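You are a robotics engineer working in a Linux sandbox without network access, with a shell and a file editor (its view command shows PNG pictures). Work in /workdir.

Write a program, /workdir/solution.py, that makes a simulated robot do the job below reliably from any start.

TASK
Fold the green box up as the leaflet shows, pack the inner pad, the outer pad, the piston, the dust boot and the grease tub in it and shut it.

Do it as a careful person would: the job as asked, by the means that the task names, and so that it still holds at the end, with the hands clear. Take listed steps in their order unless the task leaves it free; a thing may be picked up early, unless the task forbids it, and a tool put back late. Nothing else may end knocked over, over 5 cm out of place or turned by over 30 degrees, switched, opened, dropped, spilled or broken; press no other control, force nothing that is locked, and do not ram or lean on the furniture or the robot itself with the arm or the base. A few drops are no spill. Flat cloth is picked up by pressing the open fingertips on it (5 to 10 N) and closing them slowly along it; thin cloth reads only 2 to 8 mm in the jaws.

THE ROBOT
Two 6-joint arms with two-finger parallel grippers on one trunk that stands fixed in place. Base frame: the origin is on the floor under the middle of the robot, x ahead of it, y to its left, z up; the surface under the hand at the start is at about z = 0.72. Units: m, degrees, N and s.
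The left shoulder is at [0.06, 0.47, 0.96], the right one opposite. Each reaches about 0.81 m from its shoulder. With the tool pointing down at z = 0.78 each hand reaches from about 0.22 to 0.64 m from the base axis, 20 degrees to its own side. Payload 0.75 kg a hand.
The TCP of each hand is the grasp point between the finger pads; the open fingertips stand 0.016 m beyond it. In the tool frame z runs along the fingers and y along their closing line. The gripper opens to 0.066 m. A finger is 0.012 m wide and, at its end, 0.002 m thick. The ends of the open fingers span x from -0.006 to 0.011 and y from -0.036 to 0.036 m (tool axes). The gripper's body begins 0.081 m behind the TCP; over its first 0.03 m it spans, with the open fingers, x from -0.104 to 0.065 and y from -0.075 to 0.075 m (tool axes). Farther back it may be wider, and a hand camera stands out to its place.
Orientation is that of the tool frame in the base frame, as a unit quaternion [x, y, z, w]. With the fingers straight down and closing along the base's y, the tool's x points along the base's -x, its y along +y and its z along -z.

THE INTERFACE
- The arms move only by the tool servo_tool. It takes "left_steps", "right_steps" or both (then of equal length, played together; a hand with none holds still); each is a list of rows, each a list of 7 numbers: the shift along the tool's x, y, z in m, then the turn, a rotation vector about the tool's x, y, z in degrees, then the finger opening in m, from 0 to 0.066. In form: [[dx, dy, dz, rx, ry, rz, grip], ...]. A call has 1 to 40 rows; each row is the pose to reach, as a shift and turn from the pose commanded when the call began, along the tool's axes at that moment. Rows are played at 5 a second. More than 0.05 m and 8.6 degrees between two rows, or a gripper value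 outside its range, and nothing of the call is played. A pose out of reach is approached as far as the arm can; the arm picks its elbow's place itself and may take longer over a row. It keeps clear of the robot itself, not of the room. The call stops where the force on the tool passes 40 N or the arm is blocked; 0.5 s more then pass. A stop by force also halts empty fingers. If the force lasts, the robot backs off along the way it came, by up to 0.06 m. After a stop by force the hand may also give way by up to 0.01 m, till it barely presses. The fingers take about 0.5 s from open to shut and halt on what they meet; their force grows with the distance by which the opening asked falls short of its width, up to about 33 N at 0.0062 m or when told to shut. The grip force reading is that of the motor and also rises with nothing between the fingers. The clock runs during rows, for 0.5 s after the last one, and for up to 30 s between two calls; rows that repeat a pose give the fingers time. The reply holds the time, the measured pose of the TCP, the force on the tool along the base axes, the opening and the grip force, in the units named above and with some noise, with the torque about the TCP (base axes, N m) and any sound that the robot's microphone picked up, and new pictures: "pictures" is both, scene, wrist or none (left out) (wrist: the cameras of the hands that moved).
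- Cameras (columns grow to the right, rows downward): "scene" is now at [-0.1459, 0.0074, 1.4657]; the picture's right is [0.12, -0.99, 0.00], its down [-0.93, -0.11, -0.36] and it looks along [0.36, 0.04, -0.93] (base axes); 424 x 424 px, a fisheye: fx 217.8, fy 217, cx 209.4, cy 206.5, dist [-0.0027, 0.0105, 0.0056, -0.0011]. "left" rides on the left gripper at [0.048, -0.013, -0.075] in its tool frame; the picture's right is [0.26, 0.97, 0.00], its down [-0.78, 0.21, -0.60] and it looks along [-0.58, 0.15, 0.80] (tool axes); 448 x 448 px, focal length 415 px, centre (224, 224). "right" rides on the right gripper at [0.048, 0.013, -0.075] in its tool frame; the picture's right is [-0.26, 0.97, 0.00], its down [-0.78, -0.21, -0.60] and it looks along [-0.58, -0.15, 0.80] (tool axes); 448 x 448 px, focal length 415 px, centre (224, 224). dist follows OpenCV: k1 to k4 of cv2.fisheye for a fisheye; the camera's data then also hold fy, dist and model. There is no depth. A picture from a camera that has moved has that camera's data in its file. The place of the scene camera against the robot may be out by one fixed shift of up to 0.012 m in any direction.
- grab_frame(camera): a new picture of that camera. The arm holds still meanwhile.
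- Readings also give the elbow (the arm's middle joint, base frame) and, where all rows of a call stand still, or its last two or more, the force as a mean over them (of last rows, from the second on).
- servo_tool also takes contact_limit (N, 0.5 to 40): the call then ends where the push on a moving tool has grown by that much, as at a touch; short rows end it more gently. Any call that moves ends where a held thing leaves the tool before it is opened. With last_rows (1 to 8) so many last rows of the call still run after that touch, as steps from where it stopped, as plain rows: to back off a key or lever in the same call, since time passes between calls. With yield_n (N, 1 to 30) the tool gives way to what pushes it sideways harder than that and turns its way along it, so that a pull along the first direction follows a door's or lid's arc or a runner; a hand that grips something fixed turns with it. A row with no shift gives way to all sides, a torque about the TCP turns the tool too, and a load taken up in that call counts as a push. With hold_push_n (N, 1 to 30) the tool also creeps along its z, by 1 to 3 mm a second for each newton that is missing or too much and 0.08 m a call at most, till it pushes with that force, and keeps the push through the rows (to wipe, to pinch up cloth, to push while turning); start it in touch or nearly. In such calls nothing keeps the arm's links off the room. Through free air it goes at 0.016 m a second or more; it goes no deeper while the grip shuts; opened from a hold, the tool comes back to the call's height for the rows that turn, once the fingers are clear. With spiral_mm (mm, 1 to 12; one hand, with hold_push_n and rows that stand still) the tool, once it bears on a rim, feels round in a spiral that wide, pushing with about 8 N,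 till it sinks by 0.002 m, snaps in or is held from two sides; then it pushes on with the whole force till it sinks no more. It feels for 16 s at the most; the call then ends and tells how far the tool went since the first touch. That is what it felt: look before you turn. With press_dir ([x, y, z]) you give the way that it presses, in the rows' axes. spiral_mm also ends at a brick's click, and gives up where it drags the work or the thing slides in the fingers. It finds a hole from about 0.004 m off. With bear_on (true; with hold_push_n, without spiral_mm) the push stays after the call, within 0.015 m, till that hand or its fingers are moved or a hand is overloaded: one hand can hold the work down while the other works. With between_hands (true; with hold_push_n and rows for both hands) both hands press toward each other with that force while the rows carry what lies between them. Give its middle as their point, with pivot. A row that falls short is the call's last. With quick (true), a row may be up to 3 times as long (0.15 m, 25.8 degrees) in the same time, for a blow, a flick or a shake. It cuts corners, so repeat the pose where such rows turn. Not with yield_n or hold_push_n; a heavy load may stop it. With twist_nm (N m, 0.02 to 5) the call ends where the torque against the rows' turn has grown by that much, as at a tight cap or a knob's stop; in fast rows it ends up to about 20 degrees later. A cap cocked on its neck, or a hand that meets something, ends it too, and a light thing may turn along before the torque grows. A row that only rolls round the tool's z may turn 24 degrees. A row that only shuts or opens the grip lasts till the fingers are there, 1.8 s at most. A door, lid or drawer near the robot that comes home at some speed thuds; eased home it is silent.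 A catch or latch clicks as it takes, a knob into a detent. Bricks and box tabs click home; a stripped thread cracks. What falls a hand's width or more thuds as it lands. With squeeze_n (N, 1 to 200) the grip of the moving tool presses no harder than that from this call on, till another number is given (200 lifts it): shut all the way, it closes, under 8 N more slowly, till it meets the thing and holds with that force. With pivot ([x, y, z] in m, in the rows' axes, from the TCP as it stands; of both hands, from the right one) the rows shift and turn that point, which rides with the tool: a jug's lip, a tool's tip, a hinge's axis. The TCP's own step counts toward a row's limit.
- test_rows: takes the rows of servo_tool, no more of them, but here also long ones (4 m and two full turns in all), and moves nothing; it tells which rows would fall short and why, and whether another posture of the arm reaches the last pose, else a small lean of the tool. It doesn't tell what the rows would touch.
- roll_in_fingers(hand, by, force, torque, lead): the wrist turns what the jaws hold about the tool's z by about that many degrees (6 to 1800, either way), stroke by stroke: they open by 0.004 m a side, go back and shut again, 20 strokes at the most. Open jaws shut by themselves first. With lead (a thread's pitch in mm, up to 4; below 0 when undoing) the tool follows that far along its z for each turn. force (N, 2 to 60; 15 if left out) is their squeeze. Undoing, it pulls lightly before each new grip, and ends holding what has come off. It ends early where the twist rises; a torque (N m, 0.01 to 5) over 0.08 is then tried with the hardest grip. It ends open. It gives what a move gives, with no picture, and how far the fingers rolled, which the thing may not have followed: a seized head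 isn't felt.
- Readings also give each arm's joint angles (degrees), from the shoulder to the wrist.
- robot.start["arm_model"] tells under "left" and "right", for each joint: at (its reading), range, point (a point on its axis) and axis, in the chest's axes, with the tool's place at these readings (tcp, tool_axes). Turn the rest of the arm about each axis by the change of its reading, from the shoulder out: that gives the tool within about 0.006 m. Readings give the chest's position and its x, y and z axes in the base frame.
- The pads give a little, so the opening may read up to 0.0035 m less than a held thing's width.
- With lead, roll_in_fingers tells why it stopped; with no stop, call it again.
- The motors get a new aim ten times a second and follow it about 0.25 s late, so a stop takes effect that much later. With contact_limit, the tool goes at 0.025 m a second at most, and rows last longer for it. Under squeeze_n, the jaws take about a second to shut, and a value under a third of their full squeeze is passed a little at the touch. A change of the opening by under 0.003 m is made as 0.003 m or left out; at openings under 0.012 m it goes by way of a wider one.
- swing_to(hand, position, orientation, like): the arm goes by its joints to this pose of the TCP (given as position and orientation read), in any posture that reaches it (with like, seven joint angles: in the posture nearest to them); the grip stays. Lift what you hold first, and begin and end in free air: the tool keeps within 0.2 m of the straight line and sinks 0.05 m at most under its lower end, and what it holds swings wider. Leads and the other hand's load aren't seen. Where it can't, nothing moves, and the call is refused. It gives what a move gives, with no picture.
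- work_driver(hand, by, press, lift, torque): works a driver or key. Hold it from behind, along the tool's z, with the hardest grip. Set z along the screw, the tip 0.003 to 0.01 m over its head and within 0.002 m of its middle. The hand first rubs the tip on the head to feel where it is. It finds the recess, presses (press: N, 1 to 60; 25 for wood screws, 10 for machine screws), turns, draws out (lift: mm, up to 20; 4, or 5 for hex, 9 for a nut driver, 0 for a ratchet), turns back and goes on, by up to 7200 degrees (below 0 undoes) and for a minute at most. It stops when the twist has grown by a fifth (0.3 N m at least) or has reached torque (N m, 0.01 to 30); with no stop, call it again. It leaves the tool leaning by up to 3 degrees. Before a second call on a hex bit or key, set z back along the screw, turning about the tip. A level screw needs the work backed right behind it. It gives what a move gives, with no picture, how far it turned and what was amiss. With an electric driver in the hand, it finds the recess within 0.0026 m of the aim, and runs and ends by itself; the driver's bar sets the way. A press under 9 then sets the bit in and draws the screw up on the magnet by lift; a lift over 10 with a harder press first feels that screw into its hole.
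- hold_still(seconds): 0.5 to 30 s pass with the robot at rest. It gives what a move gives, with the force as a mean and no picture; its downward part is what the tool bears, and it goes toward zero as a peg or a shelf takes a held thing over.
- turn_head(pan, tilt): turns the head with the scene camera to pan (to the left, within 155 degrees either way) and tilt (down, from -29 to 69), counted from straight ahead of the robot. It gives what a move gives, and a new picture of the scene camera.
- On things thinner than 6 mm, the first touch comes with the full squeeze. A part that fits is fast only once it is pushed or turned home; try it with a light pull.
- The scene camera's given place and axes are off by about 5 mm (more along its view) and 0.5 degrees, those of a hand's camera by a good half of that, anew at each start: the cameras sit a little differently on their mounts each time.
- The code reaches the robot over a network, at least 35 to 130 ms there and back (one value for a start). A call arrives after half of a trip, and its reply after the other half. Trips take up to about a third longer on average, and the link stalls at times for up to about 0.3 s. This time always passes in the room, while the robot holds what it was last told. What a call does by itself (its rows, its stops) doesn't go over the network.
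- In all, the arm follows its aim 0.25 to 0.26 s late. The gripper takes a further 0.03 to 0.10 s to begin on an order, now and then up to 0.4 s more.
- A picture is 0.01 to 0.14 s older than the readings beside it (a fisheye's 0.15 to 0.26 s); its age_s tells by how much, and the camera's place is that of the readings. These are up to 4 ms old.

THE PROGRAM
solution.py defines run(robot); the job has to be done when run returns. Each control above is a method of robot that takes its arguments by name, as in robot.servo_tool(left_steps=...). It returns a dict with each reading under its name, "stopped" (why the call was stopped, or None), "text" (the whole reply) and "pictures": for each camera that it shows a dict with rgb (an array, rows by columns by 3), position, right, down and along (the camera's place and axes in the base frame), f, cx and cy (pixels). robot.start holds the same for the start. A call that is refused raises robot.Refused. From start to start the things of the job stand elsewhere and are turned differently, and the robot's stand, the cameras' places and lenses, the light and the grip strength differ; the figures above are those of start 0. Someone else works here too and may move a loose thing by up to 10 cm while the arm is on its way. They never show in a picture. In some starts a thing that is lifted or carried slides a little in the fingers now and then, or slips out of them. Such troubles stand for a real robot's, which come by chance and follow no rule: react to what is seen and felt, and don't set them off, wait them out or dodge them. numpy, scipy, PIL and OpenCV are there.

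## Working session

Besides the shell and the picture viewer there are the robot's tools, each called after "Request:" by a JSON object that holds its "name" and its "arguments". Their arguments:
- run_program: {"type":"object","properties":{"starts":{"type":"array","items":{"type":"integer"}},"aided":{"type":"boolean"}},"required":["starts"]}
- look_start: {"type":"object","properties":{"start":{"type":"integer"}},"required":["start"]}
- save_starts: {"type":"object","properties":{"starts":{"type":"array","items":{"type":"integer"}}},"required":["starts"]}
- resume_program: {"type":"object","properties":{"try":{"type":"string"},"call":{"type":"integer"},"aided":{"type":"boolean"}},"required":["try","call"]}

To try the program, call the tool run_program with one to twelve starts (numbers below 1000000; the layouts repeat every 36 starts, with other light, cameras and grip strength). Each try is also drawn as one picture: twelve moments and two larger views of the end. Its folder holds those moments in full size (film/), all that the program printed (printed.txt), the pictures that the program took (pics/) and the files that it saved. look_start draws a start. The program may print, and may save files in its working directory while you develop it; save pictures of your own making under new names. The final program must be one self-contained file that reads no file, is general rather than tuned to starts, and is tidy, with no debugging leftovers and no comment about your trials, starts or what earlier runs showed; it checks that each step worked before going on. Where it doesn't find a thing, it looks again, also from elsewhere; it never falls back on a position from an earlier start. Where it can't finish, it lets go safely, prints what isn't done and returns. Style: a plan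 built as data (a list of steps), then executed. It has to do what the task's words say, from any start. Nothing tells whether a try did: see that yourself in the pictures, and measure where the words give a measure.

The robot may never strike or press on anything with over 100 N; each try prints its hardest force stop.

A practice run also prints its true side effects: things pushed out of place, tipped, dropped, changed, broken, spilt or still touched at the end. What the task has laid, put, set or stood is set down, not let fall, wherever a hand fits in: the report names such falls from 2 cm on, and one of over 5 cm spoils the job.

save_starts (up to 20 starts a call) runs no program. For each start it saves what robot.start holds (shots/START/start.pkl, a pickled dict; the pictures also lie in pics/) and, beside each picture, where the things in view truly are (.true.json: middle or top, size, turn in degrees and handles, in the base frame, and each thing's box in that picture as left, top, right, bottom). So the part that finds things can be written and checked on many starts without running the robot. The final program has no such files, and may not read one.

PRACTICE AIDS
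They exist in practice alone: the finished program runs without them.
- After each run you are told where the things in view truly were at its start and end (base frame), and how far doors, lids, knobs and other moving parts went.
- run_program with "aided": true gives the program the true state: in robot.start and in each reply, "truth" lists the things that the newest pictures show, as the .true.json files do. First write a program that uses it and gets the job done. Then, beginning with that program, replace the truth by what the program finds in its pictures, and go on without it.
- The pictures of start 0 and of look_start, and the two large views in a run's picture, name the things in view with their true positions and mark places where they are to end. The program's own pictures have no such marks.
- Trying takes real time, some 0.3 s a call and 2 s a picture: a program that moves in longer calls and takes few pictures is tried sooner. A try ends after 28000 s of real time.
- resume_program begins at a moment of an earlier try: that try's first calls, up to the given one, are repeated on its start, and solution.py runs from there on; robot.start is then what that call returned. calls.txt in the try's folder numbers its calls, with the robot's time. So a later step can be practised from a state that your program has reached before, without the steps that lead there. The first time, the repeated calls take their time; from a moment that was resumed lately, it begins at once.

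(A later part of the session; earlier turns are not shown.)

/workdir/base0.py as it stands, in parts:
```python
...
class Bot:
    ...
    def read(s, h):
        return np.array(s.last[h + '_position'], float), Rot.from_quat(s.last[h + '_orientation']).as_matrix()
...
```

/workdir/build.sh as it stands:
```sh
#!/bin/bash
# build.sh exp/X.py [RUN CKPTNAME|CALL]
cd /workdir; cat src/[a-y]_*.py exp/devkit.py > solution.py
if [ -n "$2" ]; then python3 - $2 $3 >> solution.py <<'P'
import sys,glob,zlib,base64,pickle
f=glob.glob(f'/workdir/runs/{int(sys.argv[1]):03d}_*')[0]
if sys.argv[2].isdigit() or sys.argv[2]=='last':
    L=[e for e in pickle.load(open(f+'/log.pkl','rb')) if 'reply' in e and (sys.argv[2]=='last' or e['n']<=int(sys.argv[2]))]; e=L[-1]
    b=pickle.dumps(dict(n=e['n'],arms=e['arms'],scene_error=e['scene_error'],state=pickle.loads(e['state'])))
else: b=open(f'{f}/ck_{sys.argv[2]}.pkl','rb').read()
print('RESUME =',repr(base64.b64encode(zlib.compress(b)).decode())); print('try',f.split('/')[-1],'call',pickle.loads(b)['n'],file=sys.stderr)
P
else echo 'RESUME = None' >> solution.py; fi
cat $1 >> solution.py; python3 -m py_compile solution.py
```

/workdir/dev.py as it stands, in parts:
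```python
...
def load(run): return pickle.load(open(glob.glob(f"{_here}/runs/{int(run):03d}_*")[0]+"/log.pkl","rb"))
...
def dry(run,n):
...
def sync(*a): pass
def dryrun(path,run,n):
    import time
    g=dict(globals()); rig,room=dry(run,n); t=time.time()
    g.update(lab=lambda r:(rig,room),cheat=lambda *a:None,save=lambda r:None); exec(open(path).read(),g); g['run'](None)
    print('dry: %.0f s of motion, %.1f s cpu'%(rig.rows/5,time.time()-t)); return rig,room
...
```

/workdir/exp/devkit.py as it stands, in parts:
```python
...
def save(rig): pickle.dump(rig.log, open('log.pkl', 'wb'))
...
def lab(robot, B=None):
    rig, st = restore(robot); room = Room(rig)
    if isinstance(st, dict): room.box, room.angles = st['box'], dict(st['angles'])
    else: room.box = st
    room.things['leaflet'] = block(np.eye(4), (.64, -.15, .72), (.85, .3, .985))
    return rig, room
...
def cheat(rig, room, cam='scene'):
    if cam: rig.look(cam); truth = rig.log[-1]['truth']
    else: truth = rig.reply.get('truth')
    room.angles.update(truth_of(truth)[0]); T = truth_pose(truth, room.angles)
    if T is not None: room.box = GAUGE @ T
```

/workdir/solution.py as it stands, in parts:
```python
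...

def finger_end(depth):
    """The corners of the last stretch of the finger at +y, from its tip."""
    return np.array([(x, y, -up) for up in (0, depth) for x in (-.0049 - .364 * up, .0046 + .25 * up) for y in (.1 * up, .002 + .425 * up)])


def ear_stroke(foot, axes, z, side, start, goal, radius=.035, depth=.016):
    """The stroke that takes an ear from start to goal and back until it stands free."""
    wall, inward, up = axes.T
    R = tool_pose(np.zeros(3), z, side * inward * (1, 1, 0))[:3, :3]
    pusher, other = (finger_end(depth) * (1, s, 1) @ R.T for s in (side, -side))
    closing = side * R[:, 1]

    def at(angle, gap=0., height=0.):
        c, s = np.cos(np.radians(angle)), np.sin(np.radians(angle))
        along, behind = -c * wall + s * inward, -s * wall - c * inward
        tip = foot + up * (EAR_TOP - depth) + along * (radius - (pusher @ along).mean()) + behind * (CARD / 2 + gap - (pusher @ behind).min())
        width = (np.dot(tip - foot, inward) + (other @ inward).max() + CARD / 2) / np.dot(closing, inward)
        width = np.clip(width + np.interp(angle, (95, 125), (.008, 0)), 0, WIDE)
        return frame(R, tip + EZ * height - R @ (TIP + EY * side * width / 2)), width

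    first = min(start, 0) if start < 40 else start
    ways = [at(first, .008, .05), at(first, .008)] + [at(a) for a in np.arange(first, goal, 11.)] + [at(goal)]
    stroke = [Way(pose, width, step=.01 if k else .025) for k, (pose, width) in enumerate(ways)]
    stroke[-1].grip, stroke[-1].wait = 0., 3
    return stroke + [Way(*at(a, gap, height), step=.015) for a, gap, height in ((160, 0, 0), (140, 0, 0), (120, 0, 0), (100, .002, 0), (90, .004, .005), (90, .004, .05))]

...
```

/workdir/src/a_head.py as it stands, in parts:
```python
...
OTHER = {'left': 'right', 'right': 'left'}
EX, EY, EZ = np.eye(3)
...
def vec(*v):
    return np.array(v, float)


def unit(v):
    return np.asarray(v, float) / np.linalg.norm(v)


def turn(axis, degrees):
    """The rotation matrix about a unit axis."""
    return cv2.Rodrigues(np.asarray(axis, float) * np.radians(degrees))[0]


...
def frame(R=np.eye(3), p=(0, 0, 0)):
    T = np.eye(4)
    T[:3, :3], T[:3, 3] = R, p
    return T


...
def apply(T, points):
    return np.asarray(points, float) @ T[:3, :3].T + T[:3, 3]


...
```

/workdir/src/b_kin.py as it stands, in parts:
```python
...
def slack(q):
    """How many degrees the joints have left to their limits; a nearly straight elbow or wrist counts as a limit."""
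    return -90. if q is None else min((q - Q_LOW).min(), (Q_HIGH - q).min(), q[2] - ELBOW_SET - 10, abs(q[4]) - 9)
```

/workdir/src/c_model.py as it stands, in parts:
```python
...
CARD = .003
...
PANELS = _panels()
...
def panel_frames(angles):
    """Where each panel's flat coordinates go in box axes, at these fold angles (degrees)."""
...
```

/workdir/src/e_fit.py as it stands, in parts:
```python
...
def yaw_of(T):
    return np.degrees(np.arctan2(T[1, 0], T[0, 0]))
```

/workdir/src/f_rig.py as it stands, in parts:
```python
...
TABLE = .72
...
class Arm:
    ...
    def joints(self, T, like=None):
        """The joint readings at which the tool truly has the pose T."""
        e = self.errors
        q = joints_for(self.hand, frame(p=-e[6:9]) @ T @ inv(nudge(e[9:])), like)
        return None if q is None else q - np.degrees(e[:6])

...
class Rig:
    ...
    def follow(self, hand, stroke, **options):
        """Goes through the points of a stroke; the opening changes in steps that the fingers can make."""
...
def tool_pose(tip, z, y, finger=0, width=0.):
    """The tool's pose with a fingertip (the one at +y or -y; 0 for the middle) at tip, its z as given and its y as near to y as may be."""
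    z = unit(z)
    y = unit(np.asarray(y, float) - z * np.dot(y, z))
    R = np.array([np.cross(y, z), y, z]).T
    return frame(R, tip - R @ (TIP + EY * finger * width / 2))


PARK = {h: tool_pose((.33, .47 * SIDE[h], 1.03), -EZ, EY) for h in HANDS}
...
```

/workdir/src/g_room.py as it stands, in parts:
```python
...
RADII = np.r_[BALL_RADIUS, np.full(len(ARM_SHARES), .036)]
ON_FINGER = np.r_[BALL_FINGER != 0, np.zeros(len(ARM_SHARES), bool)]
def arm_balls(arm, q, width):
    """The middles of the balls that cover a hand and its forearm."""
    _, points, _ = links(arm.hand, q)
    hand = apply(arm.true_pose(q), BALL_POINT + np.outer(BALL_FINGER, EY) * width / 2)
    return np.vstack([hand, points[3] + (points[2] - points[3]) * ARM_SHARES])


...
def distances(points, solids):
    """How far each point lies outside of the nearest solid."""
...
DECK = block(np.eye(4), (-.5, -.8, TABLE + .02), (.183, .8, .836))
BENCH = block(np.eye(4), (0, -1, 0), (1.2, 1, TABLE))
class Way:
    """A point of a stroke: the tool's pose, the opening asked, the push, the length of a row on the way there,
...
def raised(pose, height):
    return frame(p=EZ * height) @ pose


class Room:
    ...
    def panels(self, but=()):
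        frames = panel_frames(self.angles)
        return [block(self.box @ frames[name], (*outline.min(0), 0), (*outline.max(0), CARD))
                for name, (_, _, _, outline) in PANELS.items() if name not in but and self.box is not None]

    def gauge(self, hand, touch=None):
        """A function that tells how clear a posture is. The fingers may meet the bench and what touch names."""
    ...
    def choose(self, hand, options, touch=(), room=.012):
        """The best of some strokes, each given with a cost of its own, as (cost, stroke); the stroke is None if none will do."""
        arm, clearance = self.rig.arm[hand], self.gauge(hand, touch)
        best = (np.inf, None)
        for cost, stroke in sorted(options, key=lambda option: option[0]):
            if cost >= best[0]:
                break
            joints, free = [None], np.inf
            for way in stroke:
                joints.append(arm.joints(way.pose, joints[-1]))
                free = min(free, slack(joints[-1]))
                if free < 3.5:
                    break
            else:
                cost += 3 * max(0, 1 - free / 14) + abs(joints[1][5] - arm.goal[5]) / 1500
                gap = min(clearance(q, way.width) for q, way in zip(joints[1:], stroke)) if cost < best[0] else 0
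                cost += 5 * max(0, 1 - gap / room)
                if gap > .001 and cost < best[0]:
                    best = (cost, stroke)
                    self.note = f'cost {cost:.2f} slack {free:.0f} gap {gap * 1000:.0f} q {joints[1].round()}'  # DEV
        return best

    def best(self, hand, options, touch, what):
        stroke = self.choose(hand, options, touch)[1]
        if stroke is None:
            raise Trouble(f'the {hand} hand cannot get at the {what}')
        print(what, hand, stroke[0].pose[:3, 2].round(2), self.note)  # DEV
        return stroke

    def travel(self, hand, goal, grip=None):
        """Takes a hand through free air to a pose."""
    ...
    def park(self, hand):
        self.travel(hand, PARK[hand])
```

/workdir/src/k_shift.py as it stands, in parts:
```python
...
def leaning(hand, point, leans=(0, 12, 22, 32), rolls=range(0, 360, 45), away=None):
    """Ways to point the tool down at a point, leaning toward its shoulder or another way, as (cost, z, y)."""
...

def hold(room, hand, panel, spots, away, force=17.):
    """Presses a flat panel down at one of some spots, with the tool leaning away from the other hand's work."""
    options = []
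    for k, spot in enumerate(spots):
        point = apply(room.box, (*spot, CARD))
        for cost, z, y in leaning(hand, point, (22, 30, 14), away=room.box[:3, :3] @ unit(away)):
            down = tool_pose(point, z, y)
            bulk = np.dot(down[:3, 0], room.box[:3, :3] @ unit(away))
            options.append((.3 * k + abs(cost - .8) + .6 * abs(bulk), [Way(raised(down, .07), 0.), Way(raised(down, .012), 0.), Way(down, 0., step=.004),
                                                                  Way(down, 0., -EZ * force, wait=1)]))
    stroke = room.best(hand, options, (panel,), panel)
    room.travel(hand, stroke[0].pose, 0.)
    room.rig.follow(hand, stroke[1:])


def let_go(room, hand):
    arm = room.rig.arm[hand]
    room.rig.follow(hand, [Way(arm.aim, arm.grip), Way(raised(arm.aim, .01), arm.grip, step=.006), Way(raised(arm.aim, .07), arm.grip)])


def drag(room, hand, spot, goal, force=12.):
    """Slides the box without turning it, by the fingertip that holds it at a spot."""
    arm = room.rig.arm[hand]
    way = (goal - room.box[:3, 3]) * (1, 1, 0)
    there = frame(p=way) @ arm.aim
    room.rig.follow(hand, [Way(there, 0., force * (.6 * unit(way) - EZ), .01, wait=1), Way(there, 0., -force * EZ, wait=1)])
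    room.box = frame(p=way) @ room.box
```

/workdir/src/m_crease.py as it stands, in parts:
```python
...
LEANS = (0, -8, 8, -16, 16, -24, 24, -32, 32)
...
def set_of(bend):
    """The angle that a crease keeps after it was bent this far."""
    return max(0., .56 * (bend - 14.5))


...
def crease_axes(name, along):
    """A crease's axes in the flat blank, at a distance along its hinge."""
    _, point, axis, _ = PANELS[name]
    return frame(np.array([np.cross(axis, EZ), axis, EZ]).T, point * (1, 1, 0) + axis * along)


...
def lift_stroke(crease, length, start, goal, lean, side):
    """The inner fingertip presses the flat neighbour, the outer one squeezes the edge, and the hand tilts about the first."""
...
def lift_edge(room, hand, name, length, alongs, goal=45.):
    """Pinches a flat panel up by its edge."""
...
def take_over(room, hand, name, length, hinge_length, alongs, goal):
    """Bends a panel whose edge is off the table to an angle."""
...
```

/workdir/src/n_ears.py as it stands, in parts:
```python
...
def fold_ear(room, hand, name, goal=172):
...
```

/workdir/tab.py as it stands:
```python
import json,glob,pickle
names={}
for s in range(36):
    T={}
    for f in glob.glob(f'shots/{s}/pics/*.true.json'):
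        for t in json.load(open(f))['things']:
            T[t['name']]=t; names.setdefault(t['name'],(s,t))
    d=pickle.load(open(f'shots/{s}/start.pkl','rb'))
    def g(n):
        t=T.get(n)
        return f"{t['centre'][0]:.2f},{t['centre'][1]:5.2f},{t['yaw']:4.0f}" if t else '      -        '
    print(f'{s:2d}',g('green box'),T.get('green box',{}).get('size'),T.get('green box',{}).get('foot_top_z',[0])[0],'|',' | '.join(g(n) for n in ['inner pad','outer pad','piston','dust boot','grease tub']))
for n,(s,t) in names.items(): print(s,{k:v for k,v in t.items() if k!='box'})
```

```bash
cd /workdir && cat runs/025*/printed.txt | tail -40; python3 tab.py | head -5; cat top.py; cat shots/34/pics/*scene.true.json | python3 -c "
import json,sys
d=json.load(sys.stdin)
for t in (d if isinstance(d,list) else d['things']): print(t)" | cut -c1-330
```

```text
floor right [ 0.01  0.37 -0.93] cost 0.09 slack 15 gap 16 q [50. 48. 67. 18. 48. 43.]
36 dragged    |  | 407 126 721 y-1 t0
sideL left [ 0.03 -0.   -1.  ] cost 0.12 slack 21 gap 12 q [ 52.  19. 118.  -0.  41. 141.]
44 lifted     tip -112 51 18.1 miss 0.1 0.8 -0.7 F -18 7 20 w 57.0 g 6 | sideL 45 | 407 126 721 y-2 t0
46 SET        | sideL 18 | 407 125 721 y-2 t0
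sideL left [ 0.05 -0.14 -0.99] cost 0.87 slack 13 gap 12 q [ 49.  17. 123.   8.  32. -48.]
49 arc        tip -99 50 28.3 miss 0.3 0.4 0.2 F -7 3 -11 w 65.9 g 0 | sideL 52 | 407 125 721 y-2 t0
50 arc        tip -71 50 38.9 miss -0.2 0.1 -0.7 F -14 8 3 w 65.9 g 0 | sideL 89 | 407 125 721 y-2 t0
51 arc        tip -40 50 24.2 miss -1.9 0.2 1.2 F -16 7 20 w 65.9 g 1 | bearL -23 sideL 146 fearL -23 | 407 125 721 y-2 t0
52 arc        tip -88 51 89.7 miss -0.5 0.8 1.5 F -1 2 -9 w 65.9 g 0 | sideL 74 bearL -9 fearL -9 | 407 125 721 y-2 t0
53 SET        | sideL 74 bearL -9 fearL -9 | 407 125 721 y-2 t0
TROUBLE the left hand cannot get at the sideR
 0 0.38, 0.18,  -1 [0.203, 0.153, 0.003] 0.72 | 0.49,-0.06, 117 | 0.58,-0.13,  77 | 0.51,-0.17,  29 | 0.36,-0.13, -50 | 0.39,-0.05,-138
 1 0.31, 0.14,   7 [0.203, 0.153, 0.003] 0.72 | 0.31,-0.09,  15 | 0.41,-0.19, -22 | 0.25,-0.19,  21 | 0.42,-0.11, -74 | 0.56,-0.16, 153
 2 0.31, 0.18,  51 [0.203, 0.153, 0.003] 0.72 | 0.48,-0.07,  57 | 0.61, 0.07, 152 | 0.59,-0.08,  -5 | 0.52,-0.15, -23 | 0.53, 0.03, -35
 3 0.46, 0.10,  -3 [0.203, 0.153, 0.003] 0.72 | 0.35,-0.16, -23 | 0.47,-0.20, -87 | 0.34,-0.24,-123 | 0.55,-0.17,  -4 | 0.63,-0.19,-150
 4 0.43, 0.20,  11 [0.203, 0.153, 0.003] 0.72 | 0.52,-0.11, 172 | 0.32,-0.06,  14 | 0.25,-0.16,-134 | 0.35,-0.13,  -7 | 0.48,-0.04,-131
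from dev import *
def topdown(v, x0=.1, x1=.85, y0=-.6, y1=.7, cell=.003, z=.72):
    xs=np.arange(x1,x0,-cell); ys=np.arange(y1,y0,-cell)
    Y,X=np.meshgrid(ys,xs); P=np.stack([X,Y,np.full(X.shape,z)],-1)
    im=gam(np.clip(sample(v.rgb,v.project(P)),0,255),.8).copy()
    f=lambda x,y:(int((y1-y)/cell),int((x1-x)/cell))
    return im,f
if __name__=='__main__':
    ims=[]
    for s in map(int,sys.argv[1:]):
        d=pickle.load(open(f'shots/{s}/start.pkl','rb')); v=View(d['pictures']['scene']); im,f=topdown(v)
        B=frame(p=(.4,.08,.72))
        for _,_,_,o in PANELS.values(): cv2.polylines(im,[np.array([f(*(p+B[:2,3])) for p in o])],True,(255,0,255))
        cv2.putText(im,str(s),(5,20),0,.7,(255,255,0),2); ims.append(im)
    sheet(ims,3)
{'name': 'green box', 'centre': [0.419, 0.02, 0.721], 'size': [0.203, 0.153, 0.003], 'yaw': -4.0, 'tilt': 0, 'foot_top_z': [0.72, 0.723], 'box': [135, 148, 178, 195]}
{'name': 'inner pad', 'centre': [0.285, -0.14, 0.728], 'size': [0.088, 0.042, 0.016], 'yaw': -55.0, 'tilt': 0, 'foot_top_z': [0.72, 0.736], 'box': [194, 175, 211, 192]}
{'name': 'green box inside', 'top': [0.419, 0.022, 0.723], 'size': [0.176, 0.116], 'yaw': -4.0}
{'name': 'outer pad', 'centre': [0.587, -0.21, 0.728], 'size': [0.088, 0.042, 0.016], 'yaw': -152.0, 'tilt': 0, 'foot_top_z': [0.72, 0.736], 'box': [188, 123, 203, 134]}
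{'name': 'piston', 'centre': [0.32, -0.273, 0.733], 'size': [0.034, 0.034, 0.026], 'yaw': 165.0, 'tilt': 0, 'foot_top_z': [0.72, 0.746], 'box': [226, 162, 235, 172]}
{'name': 'dust boot', 'centre': [0.4, -0.21, 0.728], 'size': [0.044, 0.042, 0.016], 'yaw': -4.0, 'tilt': 0, 'foot_top_z': [0.72, 0.736], 'box': [204, 153, 214, 162]}
{'name': 'grease tub', 'centre': [0.615, -0.116, 0.732], 'size': [0.036, 0.036, 0.024], 'yaw': -122.0, 'tilt': 0, 'foot_top_z': [0.72, 0.744], 'box': [172, 125, 179, 133]}
{'name': 'green box back wall', 'centre': [0.426, 0.12, 0.721], 'moves': 'turns', 'axis': [1.0, -0.07, 0.0], 'pivot': [0.424, 0.096, 0.721], 'now': -0.0, 'shut_open': [90.0, 0.0], 'box': [125, 157, 142, 198]}
{'name': 'green box left side', 'centre': [0.293, 0.028, 0.721], 'moves': 'turns', 'axis': [0.07, 1.0, 0.0], 'pivot': [0.317, 0.027, 0.721], 'now': 0.0, 'shut_open': [90.0, 0.0], 'box': [141, 186, 180, 205]}
{'name': 'green box front wall', 'centre': [0.412, -0.081, 0.721], 'moves': 'turns', 'axis': [-1.0, 0.07, 0.0], 'pivot': [0.413, -0.057, 0.721], 'now': -0.0, 'shut_open': [90.0, 0.0], 'box': [169, 146, 191, 186]}
{'name': 'green box right side', 'centre': [0.544, 0.011, 0.721], 'moves': 'turns', 'axis': [-0.07, -1.0, 0.0], 'pivot': [0.52, 0.013, 0.721], 'now': 0.0, 'shut_open': [90.0, 0.0], 'box': [137, 140, 169, 157]}
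{'name': 'green box left back ear', 'centre': [0.3, 0.128, 0.721], 'handles': [[0.311, 0.148, 0.721]], 'moves': 'turns', 'axis': [1.0, -0.07, 0.0], 'pivot': [0.298, 0.102, 0.721], 'now': 0.0, 'shut_open': [90.0, 0.0], 'box': [129, 195, 144, 208]}
{'name': 'green box right back ear', 'centre': [0.551, 0.111, 0.721], 'handles': [[0.548, 0.132, 0.721]], 'moves': 'turns', 'axis': [1.0, -0.07, 0.0], 'pivot': [0.55, 0.084, 0.721], 'now': 0.0, 'shut_open': [90.0, 0.0], 'box': [125, 149, 137, 160]}
{'name': 'green box wall top', 'centre': [0.41, -0.108, 0.721], 'moves': 'turns', 'axis': [-1.0, 0.07, 0.0], 'pivot': [0.41, -0.104, 0.721], 'now': -0.0, 'shut_open': [90.0, 0.0], 'box': [180, 146, 192, 182]}
{'name': 'green box lid', 'centre': [0.432, 0.216, 0.721], 'moves': 'turns', 'axis': [1.0, -0.07, 0.0], 'pivot': [0.427, 0.144, 0.721], 'now': 0.0, 'shut_open': [90.0, 0.0], 'box': [96, 160, 131, 205]}
{'name': 'green box left front ear', 'centre': [0.286, -0.074, 0.721], 'handles': [[0.294, -0.097, 0.721]], 'moves': 'turns', 'axis': [-1.0, 0.07, 0.0], 'pivot': [0.288, -0.044, 0.721], 'now': -0.0, 'shut_open': [90.0, 0.0], 'box': [178, 184, 194, 196]}
```

```bash
cd /workdir && cat > /tmp/a1.py <<'E'
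from dev import *
rig,room=dry(25,53)
print(room.box[:3,3],yaw_of(room.box))
arm=rig.arm['left']; cl=room.gauge('left',('sideR','floor'))
print(arm.errors[:6]*57.3)
for along in (-.05,-.03):
  for lean in LEANS:
    for side in (1,-1):
        st=lift_stroke(room.box@crease_axes('sideR',along),.0477,0,45,lean,side)
        js=[None]
        for w in st: js.append(arm.joints(w.pose,js[-1]))
        js=js[1:]
        s=[slack(q) for q in js]; k=int(np.argmin(s))
        g=min(cl(q,w.width) for q,w in zip(js,st) if q is not None) if any(q is not None for q in js) else 0
        print(along,lean,side,'slack %.1f at %d'%(s[k],k),None if js[k] is None else js[k].round(),'gap %.0f'%(g*1000))
E
python3 /tmp/a1.py
```

```text
[0.406 0.126 0.72 ] -2.0350593866485434
[ 0.701  0.278 -0.178 -2.193  0.32   1.678]
-0.05 0 1 slack 0.2 at 11 [ 40.  42.  96. -53.  24. 175.] gap 13
-0.05 0 -1 slack 10.3 at 2 [ 32.  60.  54.   3.  68. -62.] gap -11
-0.05 -8 1 slack 1.7 at 11 [ 43.  45.  90. -50.  36. 173.] gap 4
-0.05 -8 -1 slack 5.6 at 2 [ 34.  64.  45.  -4.  77. -57.] gap -16
-0.05 8 1 slack -3.1 at 11 [ 37.  40. 101. -59.  13. 178.] gap 15
-0.05 8 -1 slack 4.8 at 11 [ 37.  40.  99. -55.  14.  -5.] gap -14
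-0.05 -16 1 slack 0.9 at 2 [ 36.  69.  36. -10.  85. 125.] gap -13
-0.05 -16 -1 slack -1.7 at 2 [ 36.  72.  31. -10.  88. -55.] gap -31
-0.05 16 1 slack -6.3 at 12 [ 33.  39. 103. 104.  -3.  12.] gap 13
-0.05 16 -1 slack -6.3 at 11 [ 34.  39. 103. -70.   3.   7.] gap -3
-0.05 -24 1 slack -90.0 at 0 None gap -25
-0.05 -24 -1 slack -90.0 at 0 None gap -34
-0.05 24 1 slack -1.3 at 13 [ 29.  37. 106. 116.   8.  -2.] gap 10
-0.05 24 -1 slack -1.5 at 13 [ 30.  37. 105. -70.  -8.   4.] gap 12
-0.05 -32 1 slack -90.0 at 0 None gap -37
-0.05 -32 -1 slack -90.0 at 0 None gap -42
-0.05 32 1 slack 9.5 at 13 [ 25.  39. 107. 116.  19.  -6.] gap 8
-0.05 32 -1 slack 9.4 at 13 [ 26.  38. 106. -66. -18.  -3.] gap 9
-0.03 0 1 slack 2.1 at 11 [ 42.  44.  92. -50.  26. 173.] gap 4
-0.03 0 -1 slack 7.5 at 2 [ 33.  63.  48.   3.  71. -60.] gap -17
-0.03 -8 1 slack 3.3 at 11 [ 44.  47.  86. -48.  38. 172.] gap -13
-0.03 -8 -1 slack 1.5 at 2 [ 36.  68.  36.  -3.  81. -56.] gap -36
-0.03 8 1 slack 0.2 at 11 [ 39.  42.  97. -54.  15. 175.] gap 6
-0.03 8 -1 slack 7.0 at 11 [ 39.  42.  96. -51.  16.  -8.] gap -12
-0.03 -16 1 slack -6.4 at 2 [ 38.  76.  21. -10.  93. 125.] gap -26
-0.03 -16 -1 slack -90.0 at 0 None gap -51
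-0.03 16 1 slack -4.6 at 11 [ 35.  41. 101. 114.  -4.   5.] gap 12
-0.03 16 -1 slack -4.4 at 11 [ 36.  41. 100. -55.   5.  -6.] gap -12
-0.03 -24 1 slack -90.0 at 0 None gap -30
-0.03 -24 -1 slack -90.0 at 0 None gap -38
-0.03 24 1 slack -3.2 at 13 [ 31.  38. 103. 111.   6.   4.] gap 21
-0.03 24 -1 slack -3.2 at 13 [ 32.  38. 103. -78.  -6.  13.] gap -0
-0.03 -32 1 slack -90.0 at 0 None gap -57
-0.03 -32 -1 slack -90.0 at 0 None gap -62
-0.03 32 1 slack 7.7 at 13 [ 28.  40. 104. 116.  17.  -4.] gap 15
-0.03 32 -1 slack 7.6 at 13 [ 28.  39. 104. -66. -17.  -1.] gap 17
```

```bash
cd /workdir && python3 -c "
import pickle
d=pickle.load(open('shots/34/start.pkl','rb'))
for k,v in d['arm_model']['left'].items(): print(k,v)
" | cut -c1-1500
cat > /tmp/a2.py <<'E'
from dev import *
import io,contextlib
def trial(box,spot):
    rig,room=dry(25,53); room.box=frame(turn(EZ,box[2]),(box[0],box[1],TABLE)); room.angles={'sideL':75}
    for h,a in rig.arm.items(): a.q=a.goal=a.joints(PARK[h]); a.command=PARK[h]
    o=io.StringIO()
    with contextlib.redirect_stdout(o):
        try:
            hold(room,'right','floor',[spot],-EY)
            lift_edge(room,'left','sideR',.0477,(-.05,-.03)); take_over(room,'left','sideR',.0477,.1466,(-.05,-.03),143)
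        except Trouble as e: print('TROUBLE',e)
    import re
    t=o.getvalue(); print(box,spot,re.findall(r'cost (\S+)',t),re.findall('TROUBLE.*',t))
for box in ((.40,.125,0),(.40,.09,0),(.38,.1,0),(.36,.1,0),(.36,.06,0),(.38,.1,10),(.38,.1,-10)):
    for spot in ((0,-.05),(-.04,-.055)):
        trial(box,spot)
E
python3 /tmp/a2.py
```

```text
at [49.92, 45.49, 0.0, 40.56, 0.01, 94.93, 49.74]
range [[-175.0, 175.0], [-104.0, 70.0], [0.0, 0.0], [2.0, 178.0], [-175.0, 175.0], [-105.0, 126.0], [-175.0, 175.0]]
point [[0.06, 0.47, -0.048], [0.06, 0.47, 0.0], [0.06, 0.47, 0.0], [0.2246, 0.2744, 0.1678], [0.3531, 0.1217, 0.1816], [0.4173, 0.0454, 0.1885], [0.4162, 0.0467, 0.0838]]
axis [[0.0, 0.0, -1.0], [0.7651, 0.6439, 0.0], [0.0, 0.0, 0.0], [0.7651, 0.6439, 0.0], [-0.6423, 0.7633, -0.0689], [0.7651, 0.6439, -0.0003], [0.0112, -0.0129, 0.9999]]
slides [False, False, False, False, False, False, False]
tcp [0.4152, 0.048, -0.0112]
tool_axes [[-0.9999, 0.0023, 0.0105], [0.0024, 0.9999, 0.0129], [-0.0104, 0.0129, -0.9999]]
(0.4, 0.125, 0) (0, -0.05) ['1.12', '2.61'] ['TROUBLE the left hand cannot reach [0.521 0.16  0.803]']
(0.4, 0.125, 0) (-0.04, -0.055) ['0.40', '0.42', '0.30'] []
(0.4, 0.09, 0) (0, -0.05) ['0.22'] ['TROUBLE the left hand cannot get at the sideR']
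(0.4, 0.09, 0) (-0.04, -0.055) ['0.10', '1.50', '0.77'] []
(0.38, 0.1, 0) (0, -0.05) ['0.18', '2.31'] ['TROUBLE the left hand cannot reach [0.501 0.155 0.803]']
(0.38, 0.1, 0) (-0.04, -0.055) ['0.10', '0.28', '0.19'] []
(0.36, 0.1, 0) (0, -0.05) ['0.10', '3.10'] ['TROUBLE the left hand cannot reach [0.481 0.155 0.803]']
(0.36, 0.1, 0) (-0.04, -0.055) ['0.10', '0.04', '0.00'] []
(0.36, 0.06, 0) (0, -0.05) ['0.09', '2.43'] ['TROUBLE the left hand cannot reach [0.481 0.115 0.803]']
(0.36, 0.06, 0) (-0.04, -0.055) ['0.10', '0.72', '0.40'] []
(0.38, 0.1, 10) (0, -0.05) ['0.54', '4.41'] ['TROUBLE the left hand cannot reach [0.493 0.158 0.803]']
(0.38, 0.1, 10) (-0.04, -0.055) ['0.09', '0.03', '0.00'] []
(0.38, 0.1, -10) (0, -0.05) ['0.11', '1.96', '0.85'] []
(0.38, 0.1, -10) (-0.04, -0.055) ['0.11', '1.30', '0.78'] []
```

```bash
cd /workdir && python3 - <<'E'
s=open('src/g_room.py').read()
s=s.replace("""                if free < 3.5:
                    break
""","""                if free < 3.5 or joints[-1][4] * joints[1][4] < 0:
                    break
""")
open('src/g_room.py','w').write(s)
E
cat > exp/c4.py <<'E'
def crease(rig, room, h, name, L, H, goal, alongs):
    for k in range(3):
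        if room.angles.get(name, 0) >= 11: break
        lift_edge(room, h, name, L, alongs); cheat(rig, room, h); sync(rig, room, 'SET')
    take_over(room, h, name, L, H, alongs, goal); cheat(rig, room, h); sync(rig, room, 'SET')
def run(robot):
    rig, room = lab(robot)
    try:
        let_go(room, 'right'); hold(room, 'right', 'floor', [(-.04, -.055)], -EY); drag(room, 'right', None, vec(.385, .11, 0), 17); cheat(rig, room, 'left'); sync(rig, room, 'dragged')
        crease(rig, room, 'left', 'sideR', .0477, .1466, 143, (-.05, -.03))
        for name in ('bearR', 'bearL'):
            fold_ear(room, 'left', name); cheat(rig, room, 'left'); sync(rig, room, 'SET')
        room.park('left'); let_go(room, 'right'); room.park('right'); hold(room, 'left', 'floor', [(0, .045)], EY); drag(room, 'left', None, vec(.385, .05, 0), 17); cheat(rig, room); sync(rig, room, 'dragged')
        for name in ('fearL', 'fearR'):
            fold_ear(room, 'right', name); cheat(rig, room, 'right'); sync(rig, room, 'SET')
    except Trouble as e: print('TROUBLE', e)
    finally:
        save(rig)
E
python3 -c "
from dev import *
dryrun('exp/c4.py',25,53)"
```

```text
floor right [ 0.01  0.37 -0.93] cost 0.48 slack 12 gap 12 q [57. 51. 61. 15. 49. 53.]
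sideR left [-0.03  0.   -1.  ] cost 0.37 slack 12 gap 13 q [ 34.  51.  58.   3.  73. -59.]
sideR left [ 0.  0. -1.] cost 0.28 slack 14 gap 15 q [ 34.  50.  60.   2.  69. -59.]
bearR left [-0.14  0.   -0.99] cost 0.38 slack 13 gap 27 q [ 27.  50.  59.   6.  77. 113.]
bearL left [-0.14  0.   -0.99] cost 2.67 slack 29 gap 8 q [ 48.  16. 123.  10.  47. -51.]
floor left [-0.01 -0.37 -0.93] cost 0.07 slack 21 gap 17 q [ 34.  27. 107.  33.  38.   8.]
fearL right [-0.14  0.   -0.99] cost 4.68 slack 19 gap 3 q [ 63.  34.  89.   9.  58. -28.]
fearR right [ 0.14  0.52 -0.84] cost 2.63 slack 14 gap 25 q [ 35.  46.  73.  34.  38. -72.]
dry: 98 s of motion, 2.2 s cpu
```

```bash
cd /workdir && ./build.sh exp/c4.py 25 53
```

```text
try 025_start34 call 52
```

Request:
{"name": "resume_program", "arguments": {"try": "025_start34", "call": 52, "aided": true}}

```text
start 34: the program ran to its end; ended at 167 s after 40 calls; force stops 1, the hardest at 40 N; side effects: pad box is still touched; pad box left back ear is still touched; picture: runs/026_start34/film.png
truly, at the start (base frame, m): green box middle [0.419, 0.02, 0.721], turned -4.0 degrees; inner pad middle [0.285, -0.14, 0.728], turned -55.0 degrees; green box inside top [0.419, 0.022, 0.723], turned -4.0 degrees; outer pad middle [0.587, -0.21, 0.728], turned -152.0 degrees; piston middle [0.32, -0.273, 0.733], turned 165.0 degrees; dust boot middle [0.4, -0.21, 0.728], turned -4.0 degrees; grease tub middle [0.615, -0.116, 0.732], turned -122.0 degrees; green box back wall middle [0.426, 0.12, 0.721], turned to -0.0 degrees (shut 90.0, open 0.0); green box left side middle [0.293, 0.028, 0.721], turned to 0.0 degrees (shut 90.0, open 0.0); green box front wall middle [0.412, -0.081, 0.721], turned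 to -0.0 degrees (shut 90.0, open 0.0); green box right side middle [0.544, 0.011, 0.721], turned to 0.0 degrees (shut 90.0, open 0.0); green box left back ear middle [0.3, 0.128, 0.721], turned to 0.0 degrees (shut 90.0, open 0.0); green box right back ear middle [0.551, 0.111, 0.721], turned to 0.0 degrees (shut 90.0, open 0.0); green box wall top middle [0.41, -0.108, 0.721], turned to -0.0 degrees (shut 90.0, open 0.0); green box lid middle [0.432, 0.216, 0.721], turned to 0.0 degrees (shut 90.0, open 0.0); green box left front ear middle [0.286, -0.074, 0.721], turned to -0.0 degrees (shut 90.0, open 0.0)
truly, at the end (base frame, m): green box middle [0.395, 0.144, 0.771], turned -5.0 degrees; inner pad middle [0.285, -0.14, 0.728], turned -55.0 degrees; green box inside top [0.396, 0.146, 0.773], turned -5.0 degrees; piston middle [0.32, -0.273, 0.733], turned 165.0 degrees; dust boot middle [0.4, -0.21, 0.728], turned -4.0 degrees; green box left back ear middle [0.321, 0.244, 0.835], turned to -6.9 degrees (shut 90.0, open 0.0); green box front wall middle [0.382, 0.047, 0.75], turned to 2.1 degrees (shut 90.0, open 0.0); green box left front ear middle [0.293, 0.048, 0.793], turned to -9.2 degrees (shut 90.0, open 0.0); green box wall top middle [0.379, 0.02, 0.746], turned to 3.6 degrees (shut 90.0, open 0.0); green box left side middle [0.31, 0.147, 0.812], turned to 113.7 degrees (shut 90.0, open 0.0); green box inner wall middle [0.376, -0.007, 0.744], turned to 2.9 degrees (shut 90.0, open 0.0); green box back wall middle [0.408, 0.242, 0.792], turned to -3.3 degrees (shut 90.0, open 0.0); green box left lid wing middle [0.308, 0.349, 0.831], turned to 0.3 degrees (shut 90.0, open 0.0); green box right side middle [0.508, 0.13, 0.768], turned to 65.5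 degrees (shut 90.0, open 0.0); green box lid middle [0.42, 0.336, 0.806], turned to -1.3 degrees (shut 90.0, open 0.0); green box lid flap middle [0.43, 0.426, 0.818], turned to 0.3 degrees (shut 90.0, open 0.0)
truly, parts that move: green box back wall turns from 90 (shut) to 0 (open) degrees: -0 at the start, -7.2 to 0.1 on the way, -3.3 at the end; green box left side turns from 90 (shut) to 0 (open) degrees: 0 at the start, 0 to 145.5 on the way, 113.7 at the end; green box front wall turns from 90 (shut) to 0 (open) degrees: -0 at the start, -0 to 2.3 on the way, 2.1 at the end; green box right side turns from 90 (shut) to 0 (open) degrees: 0 at the start, 0 to 135.3 on the way, 65.5 at the end; green box left back ear turns from 90 (shut) to 0 (open) degrees: 0 at the start, -22.9 to 19.9 on the way, -6.9 at the end; green box right back ear turns from 90 (shut) to 0 (open) degrees: 0 at the start, -1.7 to 172 on the way, 91.1 at the end; green box wall top turns from 90 (shut) to 0 (open) degrees: -0 at the start, -0.1 to 6.8 on the way, 3.6 at the end; green box lid turns from 90 (shut) to 0 (open) degrees: 0 at the start, -1.3 to 5.5 on the way, -1.3 at the end
12 gap 12 q [57. 51. 61. 15. 49. 53.]
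57 dragged    | fearL -9 sideL 74 bearL -9 | 389 109 721 y-3 t0
sideR left [-0.03  0.   -1.  ] cost 0.64 slack 11 gap 12 q [ 34.  52.  56.   3.  74. -60.]
64 lifted     tip 109 52 15.1 miss -2.4 2.1 -3.7 F 14 -7 -0 w 44.8 g 0 | sideR 4 fearL -9 sideL 74 | 388 110 721 y-2 t0
66 SET        | fearL -9 sideR 4 sideL 74 | 387 111 721 y-2 t0
sideR left [-0.03  0.   -1.  ] cost 0.34 slack 12 gap 14 q [ 34.  51.  58.   3.  72. -60.]
73 lifted     tip 113 55 15.3 miss 0.7 4.7 -2.1 F 15 -5 1 w 49.0 g 5 | sideR 40 fearL -9 sideL 74 | 384 112 721 y0 t0
75 SET        | fearL -9 sideR 15 sideL 74 | 384 112 721 y0 t0
sideR left [-0.05  0.   -1.  ] cost 0.11 slack 13 gap 15 q [ 33.  51.  59.   4.  72. -58.]
77 arc        tip 100 52 27.4 miss -0.4 1.5 -1.3 F 23 -11 -9 w 65.9 g 0 | sideR 42 front 1 fearL -9 sideL 74 back -1 | 383 114 722 y1 t1
78 arc        tip 73 51 41.6 miss 1.2 1.3 2.5 F 20 -9 -4 w 65.9 g 0 | front 1 sideR 80 fearL -9 sideL 74 | 382 114 721 y2 t0
79 arc        tip 39 48 28.7 miss -1.8 -1.8 2.8 F 16 -10 0 w 65.9 g 0 | sideR 135 bearR -2 fearL -9 sideL 74 fearR -2 | 382 114 721 y2 t0
80 arc        tip 91 51 87.0 miss 0.0 0.9 -0.8 F -2 3 -7 w 65.9 g 0 | fearL -9 sideR 70 sideL 74 bearR -1 fearR -1 | 382 114 721 y2 t0
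81 SET        | fearL -9 sideR 70 sideL 74 bearR -1 fearR -1 | 382 114 721 y2 t0
bearR left [-0.14 -0.   -0.99] cost 0.01 slack 15 gap 25 q [ 26.  47.  65.   6.  75. -65.]
83 bearR      tip 107 94 39.1 miss 2.7 5.6 2.5 F -17 13 6 w 41.6 g 0 | bearR 54 fearL -9 sideL 74 sideR 90 fearR -1 | 382 114 721 y2 t0
84 bearR      tip 110 44 32.6 miss -0.1 3.8 1.6 F -20 15 5 w 8.0 g 13 | bearR 172 sideR 73 fearL -9 sideL 74 fearR -1 | 383 113 721 y1 t0
86 SET        | bearR 91 fearL -9 sideL 74 sideR 66 fearR -1 | 383 113 721 y1 t0
bearL left [-0.14 -0.   -0.99] cost 5.16 slack 28 gap 2 q [ 49.  15. 125.  11.  46. -47.]
88 bearL      tip -110 103 36.4 miss -3.2 9.2 -3.7 F -10 19 6 w 42.6 g 0 | bearL 20 front 2 fearL -9 sideL 113 back -7 lid 6 | 383 113 724 y1 t2
89 bearL      tip -105 48 35.3 miss 5.7 7.6 2.4 F -7 22 18 w 0.0 g 2 | bearL 12 sideL 105 front 1 fearL -9 back -2 sideR 66 | 386 90 722 y7 t0
91 SET        | bearL 10 front 2 fearL -9 top 7 sideL 122 inner 5 back -5 fearR -1 | 384 131 752 y3 t14
stopped: stopped in row 4 (left hand): the force on the tool passed its limit at 40 N (the readings are from after the stop); the commanded pose is now the measured one []
TROUBLE the left hand was stopped on its way
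```

```bash
cd /workdir && cp src/n_ears.py exp/n_ears_sweep.old && cat > src/n_ears.py <<'E'
# ---------------------------------------------------------------- folding an ear in
# The jaws take the ear from above and turn it about its hinge, which also keeps the side wall from leaning in.

def ear_stroke(room, name, down, side, goal, radius=.038, height=.031):
    """The stroke that takes an ear to an angle and back until it stands free, with the tool as near to down as the ear allows."""
    wall, point, axis, _ = PANELS[name]
    across, along = np.sign(point[0]), np.sign(point[1])
    spot = vec(PANELS[wall][1][0] + across * height, point[1] + along * radius, CARD / 2)
    start, upright = room.angles.get(name, 0.), room.angles[wall]

    def at(angle, lift=0.):
        T = room.box @ panel_frames({wall: np.interp(angle, (start, 60), (upright, max(upright, 78))), name: angle})[name]
        normal = T[:3, 2]
        z = unit(down - normal * np.dot(down, normal))
        return tool_pose(apply(T, spot) - z * lift, z, side * normal)

    rest = set_of(goal)
    stroke = [Way(at(start, .06), .03), Way(at(start, .02), .03), Way(at(start), .03, step=.01), Way(at(start), 0., width=CARD, wait=4)]
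    stroke += [Way(at(angle), 0., width=CARD) for angle in np.linspace(start, goal, 12)[1:]]
    stroke[-1].wait = 2
    stroke += [Way(at(angle), 0., width=CARD) for angle in np.linspace(goal, rest, 6)[1:]]
    return stroke + [Way(at(rest), .024, wait=3), Way(at(rest, .02), .024, step=.01), Way(at(rest, .06), .024)]


def fold_ear(room, hand, name, goal=158):
    rig = room.rig
    foot = apply(room.box, PANELS[name][1] * (.7, 1, 1))
    options = [(cost, ear_stroke(room, name, z, side, goal)) for cost, z, _ in leaning(hand, foot, (0, 10, 20, 30), (0,)) for side in (1, -1)]
    stroke = room.best(hand, options, (name, PANELS[name][0]), name)
    room.travel(hand, stroke[0].pose, stroke[0].grip)
    rig.follow(hand, stroke[:4], squeeze_n=15); sync(rig, room, name, hand)  # DEV
    rig.follow(hand, stroke[4:9]); sync(rig, room, name, hand)  # DEV
    rig.follow(hand, stroke[9:15]); sync(rig, room, name, hand)  # DEV
    rig.follow(hand, stroke[15:])
    room.angles[name] = set_of(goal)
E
cat > /tmp/a3.py <<'E'
from dev import *
import io,contextlib,re
def fresh(box,angles):
    rig,room=dry(25,53); room.box=frame(turn(EZ,box[2]),(box[0],box[1],TABLE)); room.angles=dict(angles)
    for h,a in rig.arm.items(): a.q=a.goal=a.joints(PARK[h]); a.command=PARK[h]; a.grip=a.width=0.
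    return rig,room
def trial(box,angles,f):
    rig,room=fresh(box,angles); o=io.StringIO()
    with contextlib.redirect_stdout(o):
        try: f(room)
        except Trouble as e: print('TROUBLE',e)
    t=o.getvalue(); return '  -  ' if 'TROUBLE' in t else '%5.1f'%sum(map(float,re.findall(r'cost (\S+)',t)))
def table(title,angles,fs,xs=(.36,.38,.40,.42),ys=(-.02,.02,.06,.1,.14,.18),yaw=0):
    print(title,'yaw',yaw,'| y',ys)
    for x in xs: print(x,' | '.join(''.join(trial((x,y,yaw),angles,f) for y in ys) for f in fs))
if __name__=='__main__':
  S={'sideL':74,'sideR':72}
  def job(holder,panel,spot,away,name):
    def f(room):
        hold(room,holder,panel,[spot],away); fold_ear(room,OTHER[holder],name)
    return f
  table('bearL',S,[job('right','floor',(.04,-.055),-EY,'bearL')])
  table('bearR',S,[job('right','floor',(-.04,-.055),-EY,'bearR')])
  table('fearL by right | by left',S,[job('left','floor',(.04,.055),EY,'fearL'),job('right','inner',(.06,-.155),-EY,'fearL')])
  table('fearR by right | by left',S,[job('left','floor',(-.04,.055),EY,'fearR'),job('right','inner',(-.06,-.155),-EY,'fearR')])
E
time python3 /tmp/a3.py
```

```text
bearL yaw 0 | y (-0.02, 0.02, 0.06, 0.1, 0.14, 0.18)
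0.36   -    -    -    -    -    -  
0.38   -    -    -    -    -    -  
0.4   7.3  -    -    -    -    -  
0.42   1.9  2.0  3.0  5.0  -    -  
bearR yaw 0 | y (-0.02, 0.02, 0.06, 0.1, 0.14, 0.18)
0.36   -    -    1.2  0.1  0.1  1.9
0.38   -    -    2.4  0.6  0.6  2.3
0.4   -    -    -    5.1  4.7  6.1
0.42   -    -    -    -    -    -  
fearL by right | by left yaw 0 | y (-0.02, 0.02, 0.06, 0.1, 0.14, 0.18)
0.36   -    -    -    -    -    -   |   -    -    -    -    -    -  
0.38   -    -    -    -    -    -   |   -    -    -    -    -    -  
0.4   6.0  6.0  6.1  6.1  6.5  -   |   -    5.6  4.1  3.6  3.7  4.8
0.42   2.7  2.6  2.2  2.1  2.8  -   |   -    1.7  0.4  0.1  0.7  2.2
fearR by right | by left yaw 0 | y (-0.02, 0.02, 0.06, 0.1, 0.14, 0.18)
0.36   -    -    -    -    -    -   |   -    -    -    -    -    -  
0.38   -    -    -    -    -    -   |   -    -    -    -    -    -  
0.4   -    -    -    -    -    -   |   -    -    -    -    -    -  
0.42   -    -    -    -    -    -   |   -    -    -    -    -    -  
real	0m12.934s
user	0m12.645s
sys	0m0.208s
```

```bash
cd /workdir && cat >> dev.py <<'E'
def fresh(box,angles):
    rig,room=dry(25,53); room.box=frame(turn(EZ,box[2]),(box[0],box[1],TABLE)); room.angles=dict(angles)
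    for h,a in rig.arm.items(): a.q=a.goal=a.joints(PARK[h]); a.command=PARK[h]; a.grip=a.width=0.
    return rig,room
def trial(box,angles,f):
    import io,contextlib,re
    rig,room=fresh(box,angles); o=io.StringIO()
    with contextlib.redirect_stdout(o):
        try: f(room)
        except Trouble as e: print('TROUBLE',e)
    t=o.getvalue(); return '  -  ' if 'TROUBLE' in t else '%5.1f'%sum(map(float,re.findall(r'cost (\S+)',t)))
def table(title,angles,fs,xs=(.36,.38,.40,.42),ys=(-.02,.02,.06,.1,.14,.18),yaw=0):
    print(title,'yaw',yaw,'| y',ys)
    for x in xs: print(x,' | '.join(''.join(trial((x,y,yaw),angles,f) for y in ys) for f in fs))
def why(room,hand,stroke,touch):
    arm,other=room.rig.arm[hand],room.rig.arm[OTHER[hand]]; js=[None]
    for w in stroke: js.append(arm.joints(w.pose,js[-1]))
    js=js[1:]; s=[slack(q) for q in js]; k=int(np.argmin(s)); out='slack %.0f@%d %s'%(s[k],k,None if js[k] is None else js[k].round())
    others=arm_balls(other,other.q,other.width); G={}
    for k,(q,w) in enumerate(zip(js,stroke)):
        if q is None: continue
        b=arm_balls(arm,q,w.width)
        g=dict(deck=distances(b,[DECK])-RADII,things=distances(b,list(room.things.values()))-RADII,other=(np.linalg.norm(b[:,None]-others,axis=2)-RADII).min(1)-.004-RADII,
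               body=(distances(b,[BENCH]+room.panels())-RADII)[~ON_FINGER],fing=(distances(b,room.panels(touch))-RADII)[ON_FINGER])
        for n,v in g.items(): G[n]=min(G.get(n,(9,0)),(v.min(),k))
    return out+' '+' '.join('%s %.0f@%d'%(n,v*1000,k) for n,(v,k) in G.items() if v<.012)
E
cat > /tmp/a3.py <<'E'
from dev import *
S={'sideL':74,'sideR':72}
for box,holder,panel,spot,away,name in (((.36,-.0,0),'left','floor',(-.04,.055),EY,'fearR'),((.37,.16,0),'right','inner',(-.06,-.155),-EY,'fearR'),((.40,.1,0),'right','floor',(.04,-.055),-EY,'bearL')):
    rig,room=fresh(box,S); hold(room,holder,panel,[spot],away); hand=OTHER[holder]
    foot = apply(room.box, PANELS[name][1] * (.7, 1, 1))
    for cost,z,_ in leaning(hand,foot,(0,15,30),(0,)):
        for side in (1,-1): print(name,hand,round(cost*30),side,why(room,hand,ear_stroke(room,name,z,side,158),(name,PANELS[name][0])))
E
python3 /tmp/a3.py
```

```text
floor left [ 0.   -0.37 -0.93] cost 0.09 slack 16 gap 12 q [ 51.  29. 102.  27.  33.  30.]
fearR right 0 1 slack -90@0 None 
fearR right 0 -1 slack -90@0 None 
fearR right 15 1 slack -90@13 None 
fearR right 15 -1 slack -90@13 None 
fearR right 30 1 slack -6@13 [ 45.  76.  15.   7.  97. 100.] 
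fearR right 30 -1 slack -90@13 None other 2@11
inner right [ 0.    0.37 -0.93] cost 0.10 slack 18 gap 21 q [58. 35. 91. 20. 35. 45.]
fearR left 0 1 slack -90@0 None 
fearR left 0 -1 slack -90@0 None 
fearR left 15 1 slack -90@0 None 
fearR left 15 -1 slack -90@0 None other 1@8
fearR left 30 1 slack -90@4 None other 9@7
fearR left 30 -1 slack -90@4 None other -21@8
floor right [ 0.    0.37 -0.93] cost 1.89 slack 6 gap 12 q [  49.   57.   48.   17.   58. -136.]
bearL left 0 1 slack -2@14 [  58.   30.  108.  -15.   41. -177.] deck 4@2
bearL left 0 -1 slack -1@2 [ 55.  20. 131. -33.  23. 176.] deck 4@2
bearL left 15 1 slack -1@2 [ 51.  18. 137. -36.   8.  -5.] deck 3@1
bearL left 15 -1 slack -5@4 [ 46.  18. 135. 180. -11. -58.] deck 2@1
bearL left 30 1 slack -3@0 [  43.    2.  148.   62.    6. -109.] deck -11@17
bearL left 30 -1 slack -4@14 [  54.   23.  130. -135.    5.  119.] deck 2@1
```

```bash
cd /workdir && cp src/n_ears.py exp/n_ears_grip.old && cp exp/n_ears_sweep.old src/n_ears.py && python3 - <<'E'
s=open('src/k_shift.py').read()
old=s[s.index("def hold("):s.index("def let_go")]
new='''def finger_end(depth):
    """The corners of the last stretch of the finger at +y, from its tip."""
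    return np.array([(x, y, -up) for up in (0, depth) for x in (-.0049 - .364 * up, .0046 + .25 * up) for y in (.1 * up, .002 + .425 * up)])


def hold(room, hand, panel, spots, away, force=17., backing=False):
    """Presses a flat panel down at one of some spots, with the tool leaning away from the other hand's work.
    With backing, the spot is the foot of a side wall, and the fingers stand where they keep that wall from leaning in."""
    options, away = [], room.box[:3, :3] @ unit(away)
    for k, spot in enumerate(spots):
        point = apply(room.box, (*spot, CARD))
        for cost, z, y in leaning(hand, point, (22, 30, 14), range(0, 360, 90 if backing else 45), away):
            down = tool_pose(point, z, y)
            if backing:
                outward = np.sign(spot[0]) * room.box[:3, 0]
                shut = np.vstack([finger_end(.046 / -z[2]) * (1, s, 1) for s in (1, -1)])
                down = frame(p=-outward * (shut @ down[:3, :3].T @ outward).max()) @ down
            options.append((.3 * k + abs(cost - .8) + .6 * abs(np.dot(down[:3, 0], away)),
                            [Way(raised(down, .07), 0.), Way(raised(down, .012), 0.), Way(down, 0., step=.004), Way(down, 0., -EZ * force, wait=1)]))
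    stroke = room.best(hand, options, (panel, 'sideL', 'sideR') if backing else (panel,), panel)
    room.travel(hand, stroke[0].pose, 0.)
    room.rig.follow(hand, stroke[1:])


'''
s=s.replace(old,new); open('src/k_shift.py','w').write(s)
s=open('src/n_ears.py').read()
old=s[s.index("def finger_end("):s.index("def ear_stroke")]
s=s.replace(old,''); open('src/n_ears.py','w').write(s)
E
cat > /tmp/a3.py <<'E'
from dev import *
S={'sideL':74,'sideR':72}
def job(holder,spot,away,name):
    def f(room):
        hold(room,holder,'floor',[spot],away,backing=True); fold_ear(room,OTHER[holder],name)
    return f
for yaw in (0,):
  table('bearL | bearR',S,[job('right',(-.104,-.055),-EY,'bearL'),job('right',(.104,-.055),-EY,'bearR')],yaw=yaw)
  table('fearL | fearR',S,[job('left',(-.104,.055),EY,'fearL'),job('left',(.104,.055),EY,'fearR')],yaw=yaw)
E
time python3 /tmp/a3.py
```

```text
bearL | bearR yaw 0 | y (-0.02, 0.02, 0.06, 0.1, 0.14, 0.18)
0.36   -    -    -    -    -    9.4 |   3.4  2.9  2.8  3.9  -    -  
0.38   8.3  8.3  8.3  8.3  6.8  6.8 |   3.9  3.4  3.7  4.6  -    -  
0.4   4.2  4.2  4.2  4.2  4.6  5.3 |   4.2  4.2  4.6  -    -    -  
0.42   3.7  3.7  3.9  4.2  4.0  5.5 |   5.3  5.3  5.8  -    -    -  
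fearL | fearR yaw 0 | y (-0.02, 0.02, 0.06, 0.1, 0.14, 0.18)
0.36   -    -    -    -    -    -   |   2.8  3.4  4.1  5.4  -    -  
0.38   8.3  8.3  8.3  8.6  9.1  -   |   3.4  3.7  4.7  6.3  -    -  
0.4   4.2  4.2  4.2  4.2  5.3  6.4 |   4.3  4.2  5.5  -    -    -  
0.42   3.7  3.7  3.3  3.2  9.3  5.3 |   5.4  5.4  6.5  -    -    -  
real	0m38.883s
user	0m38.599s
sys	0m0.154s
```

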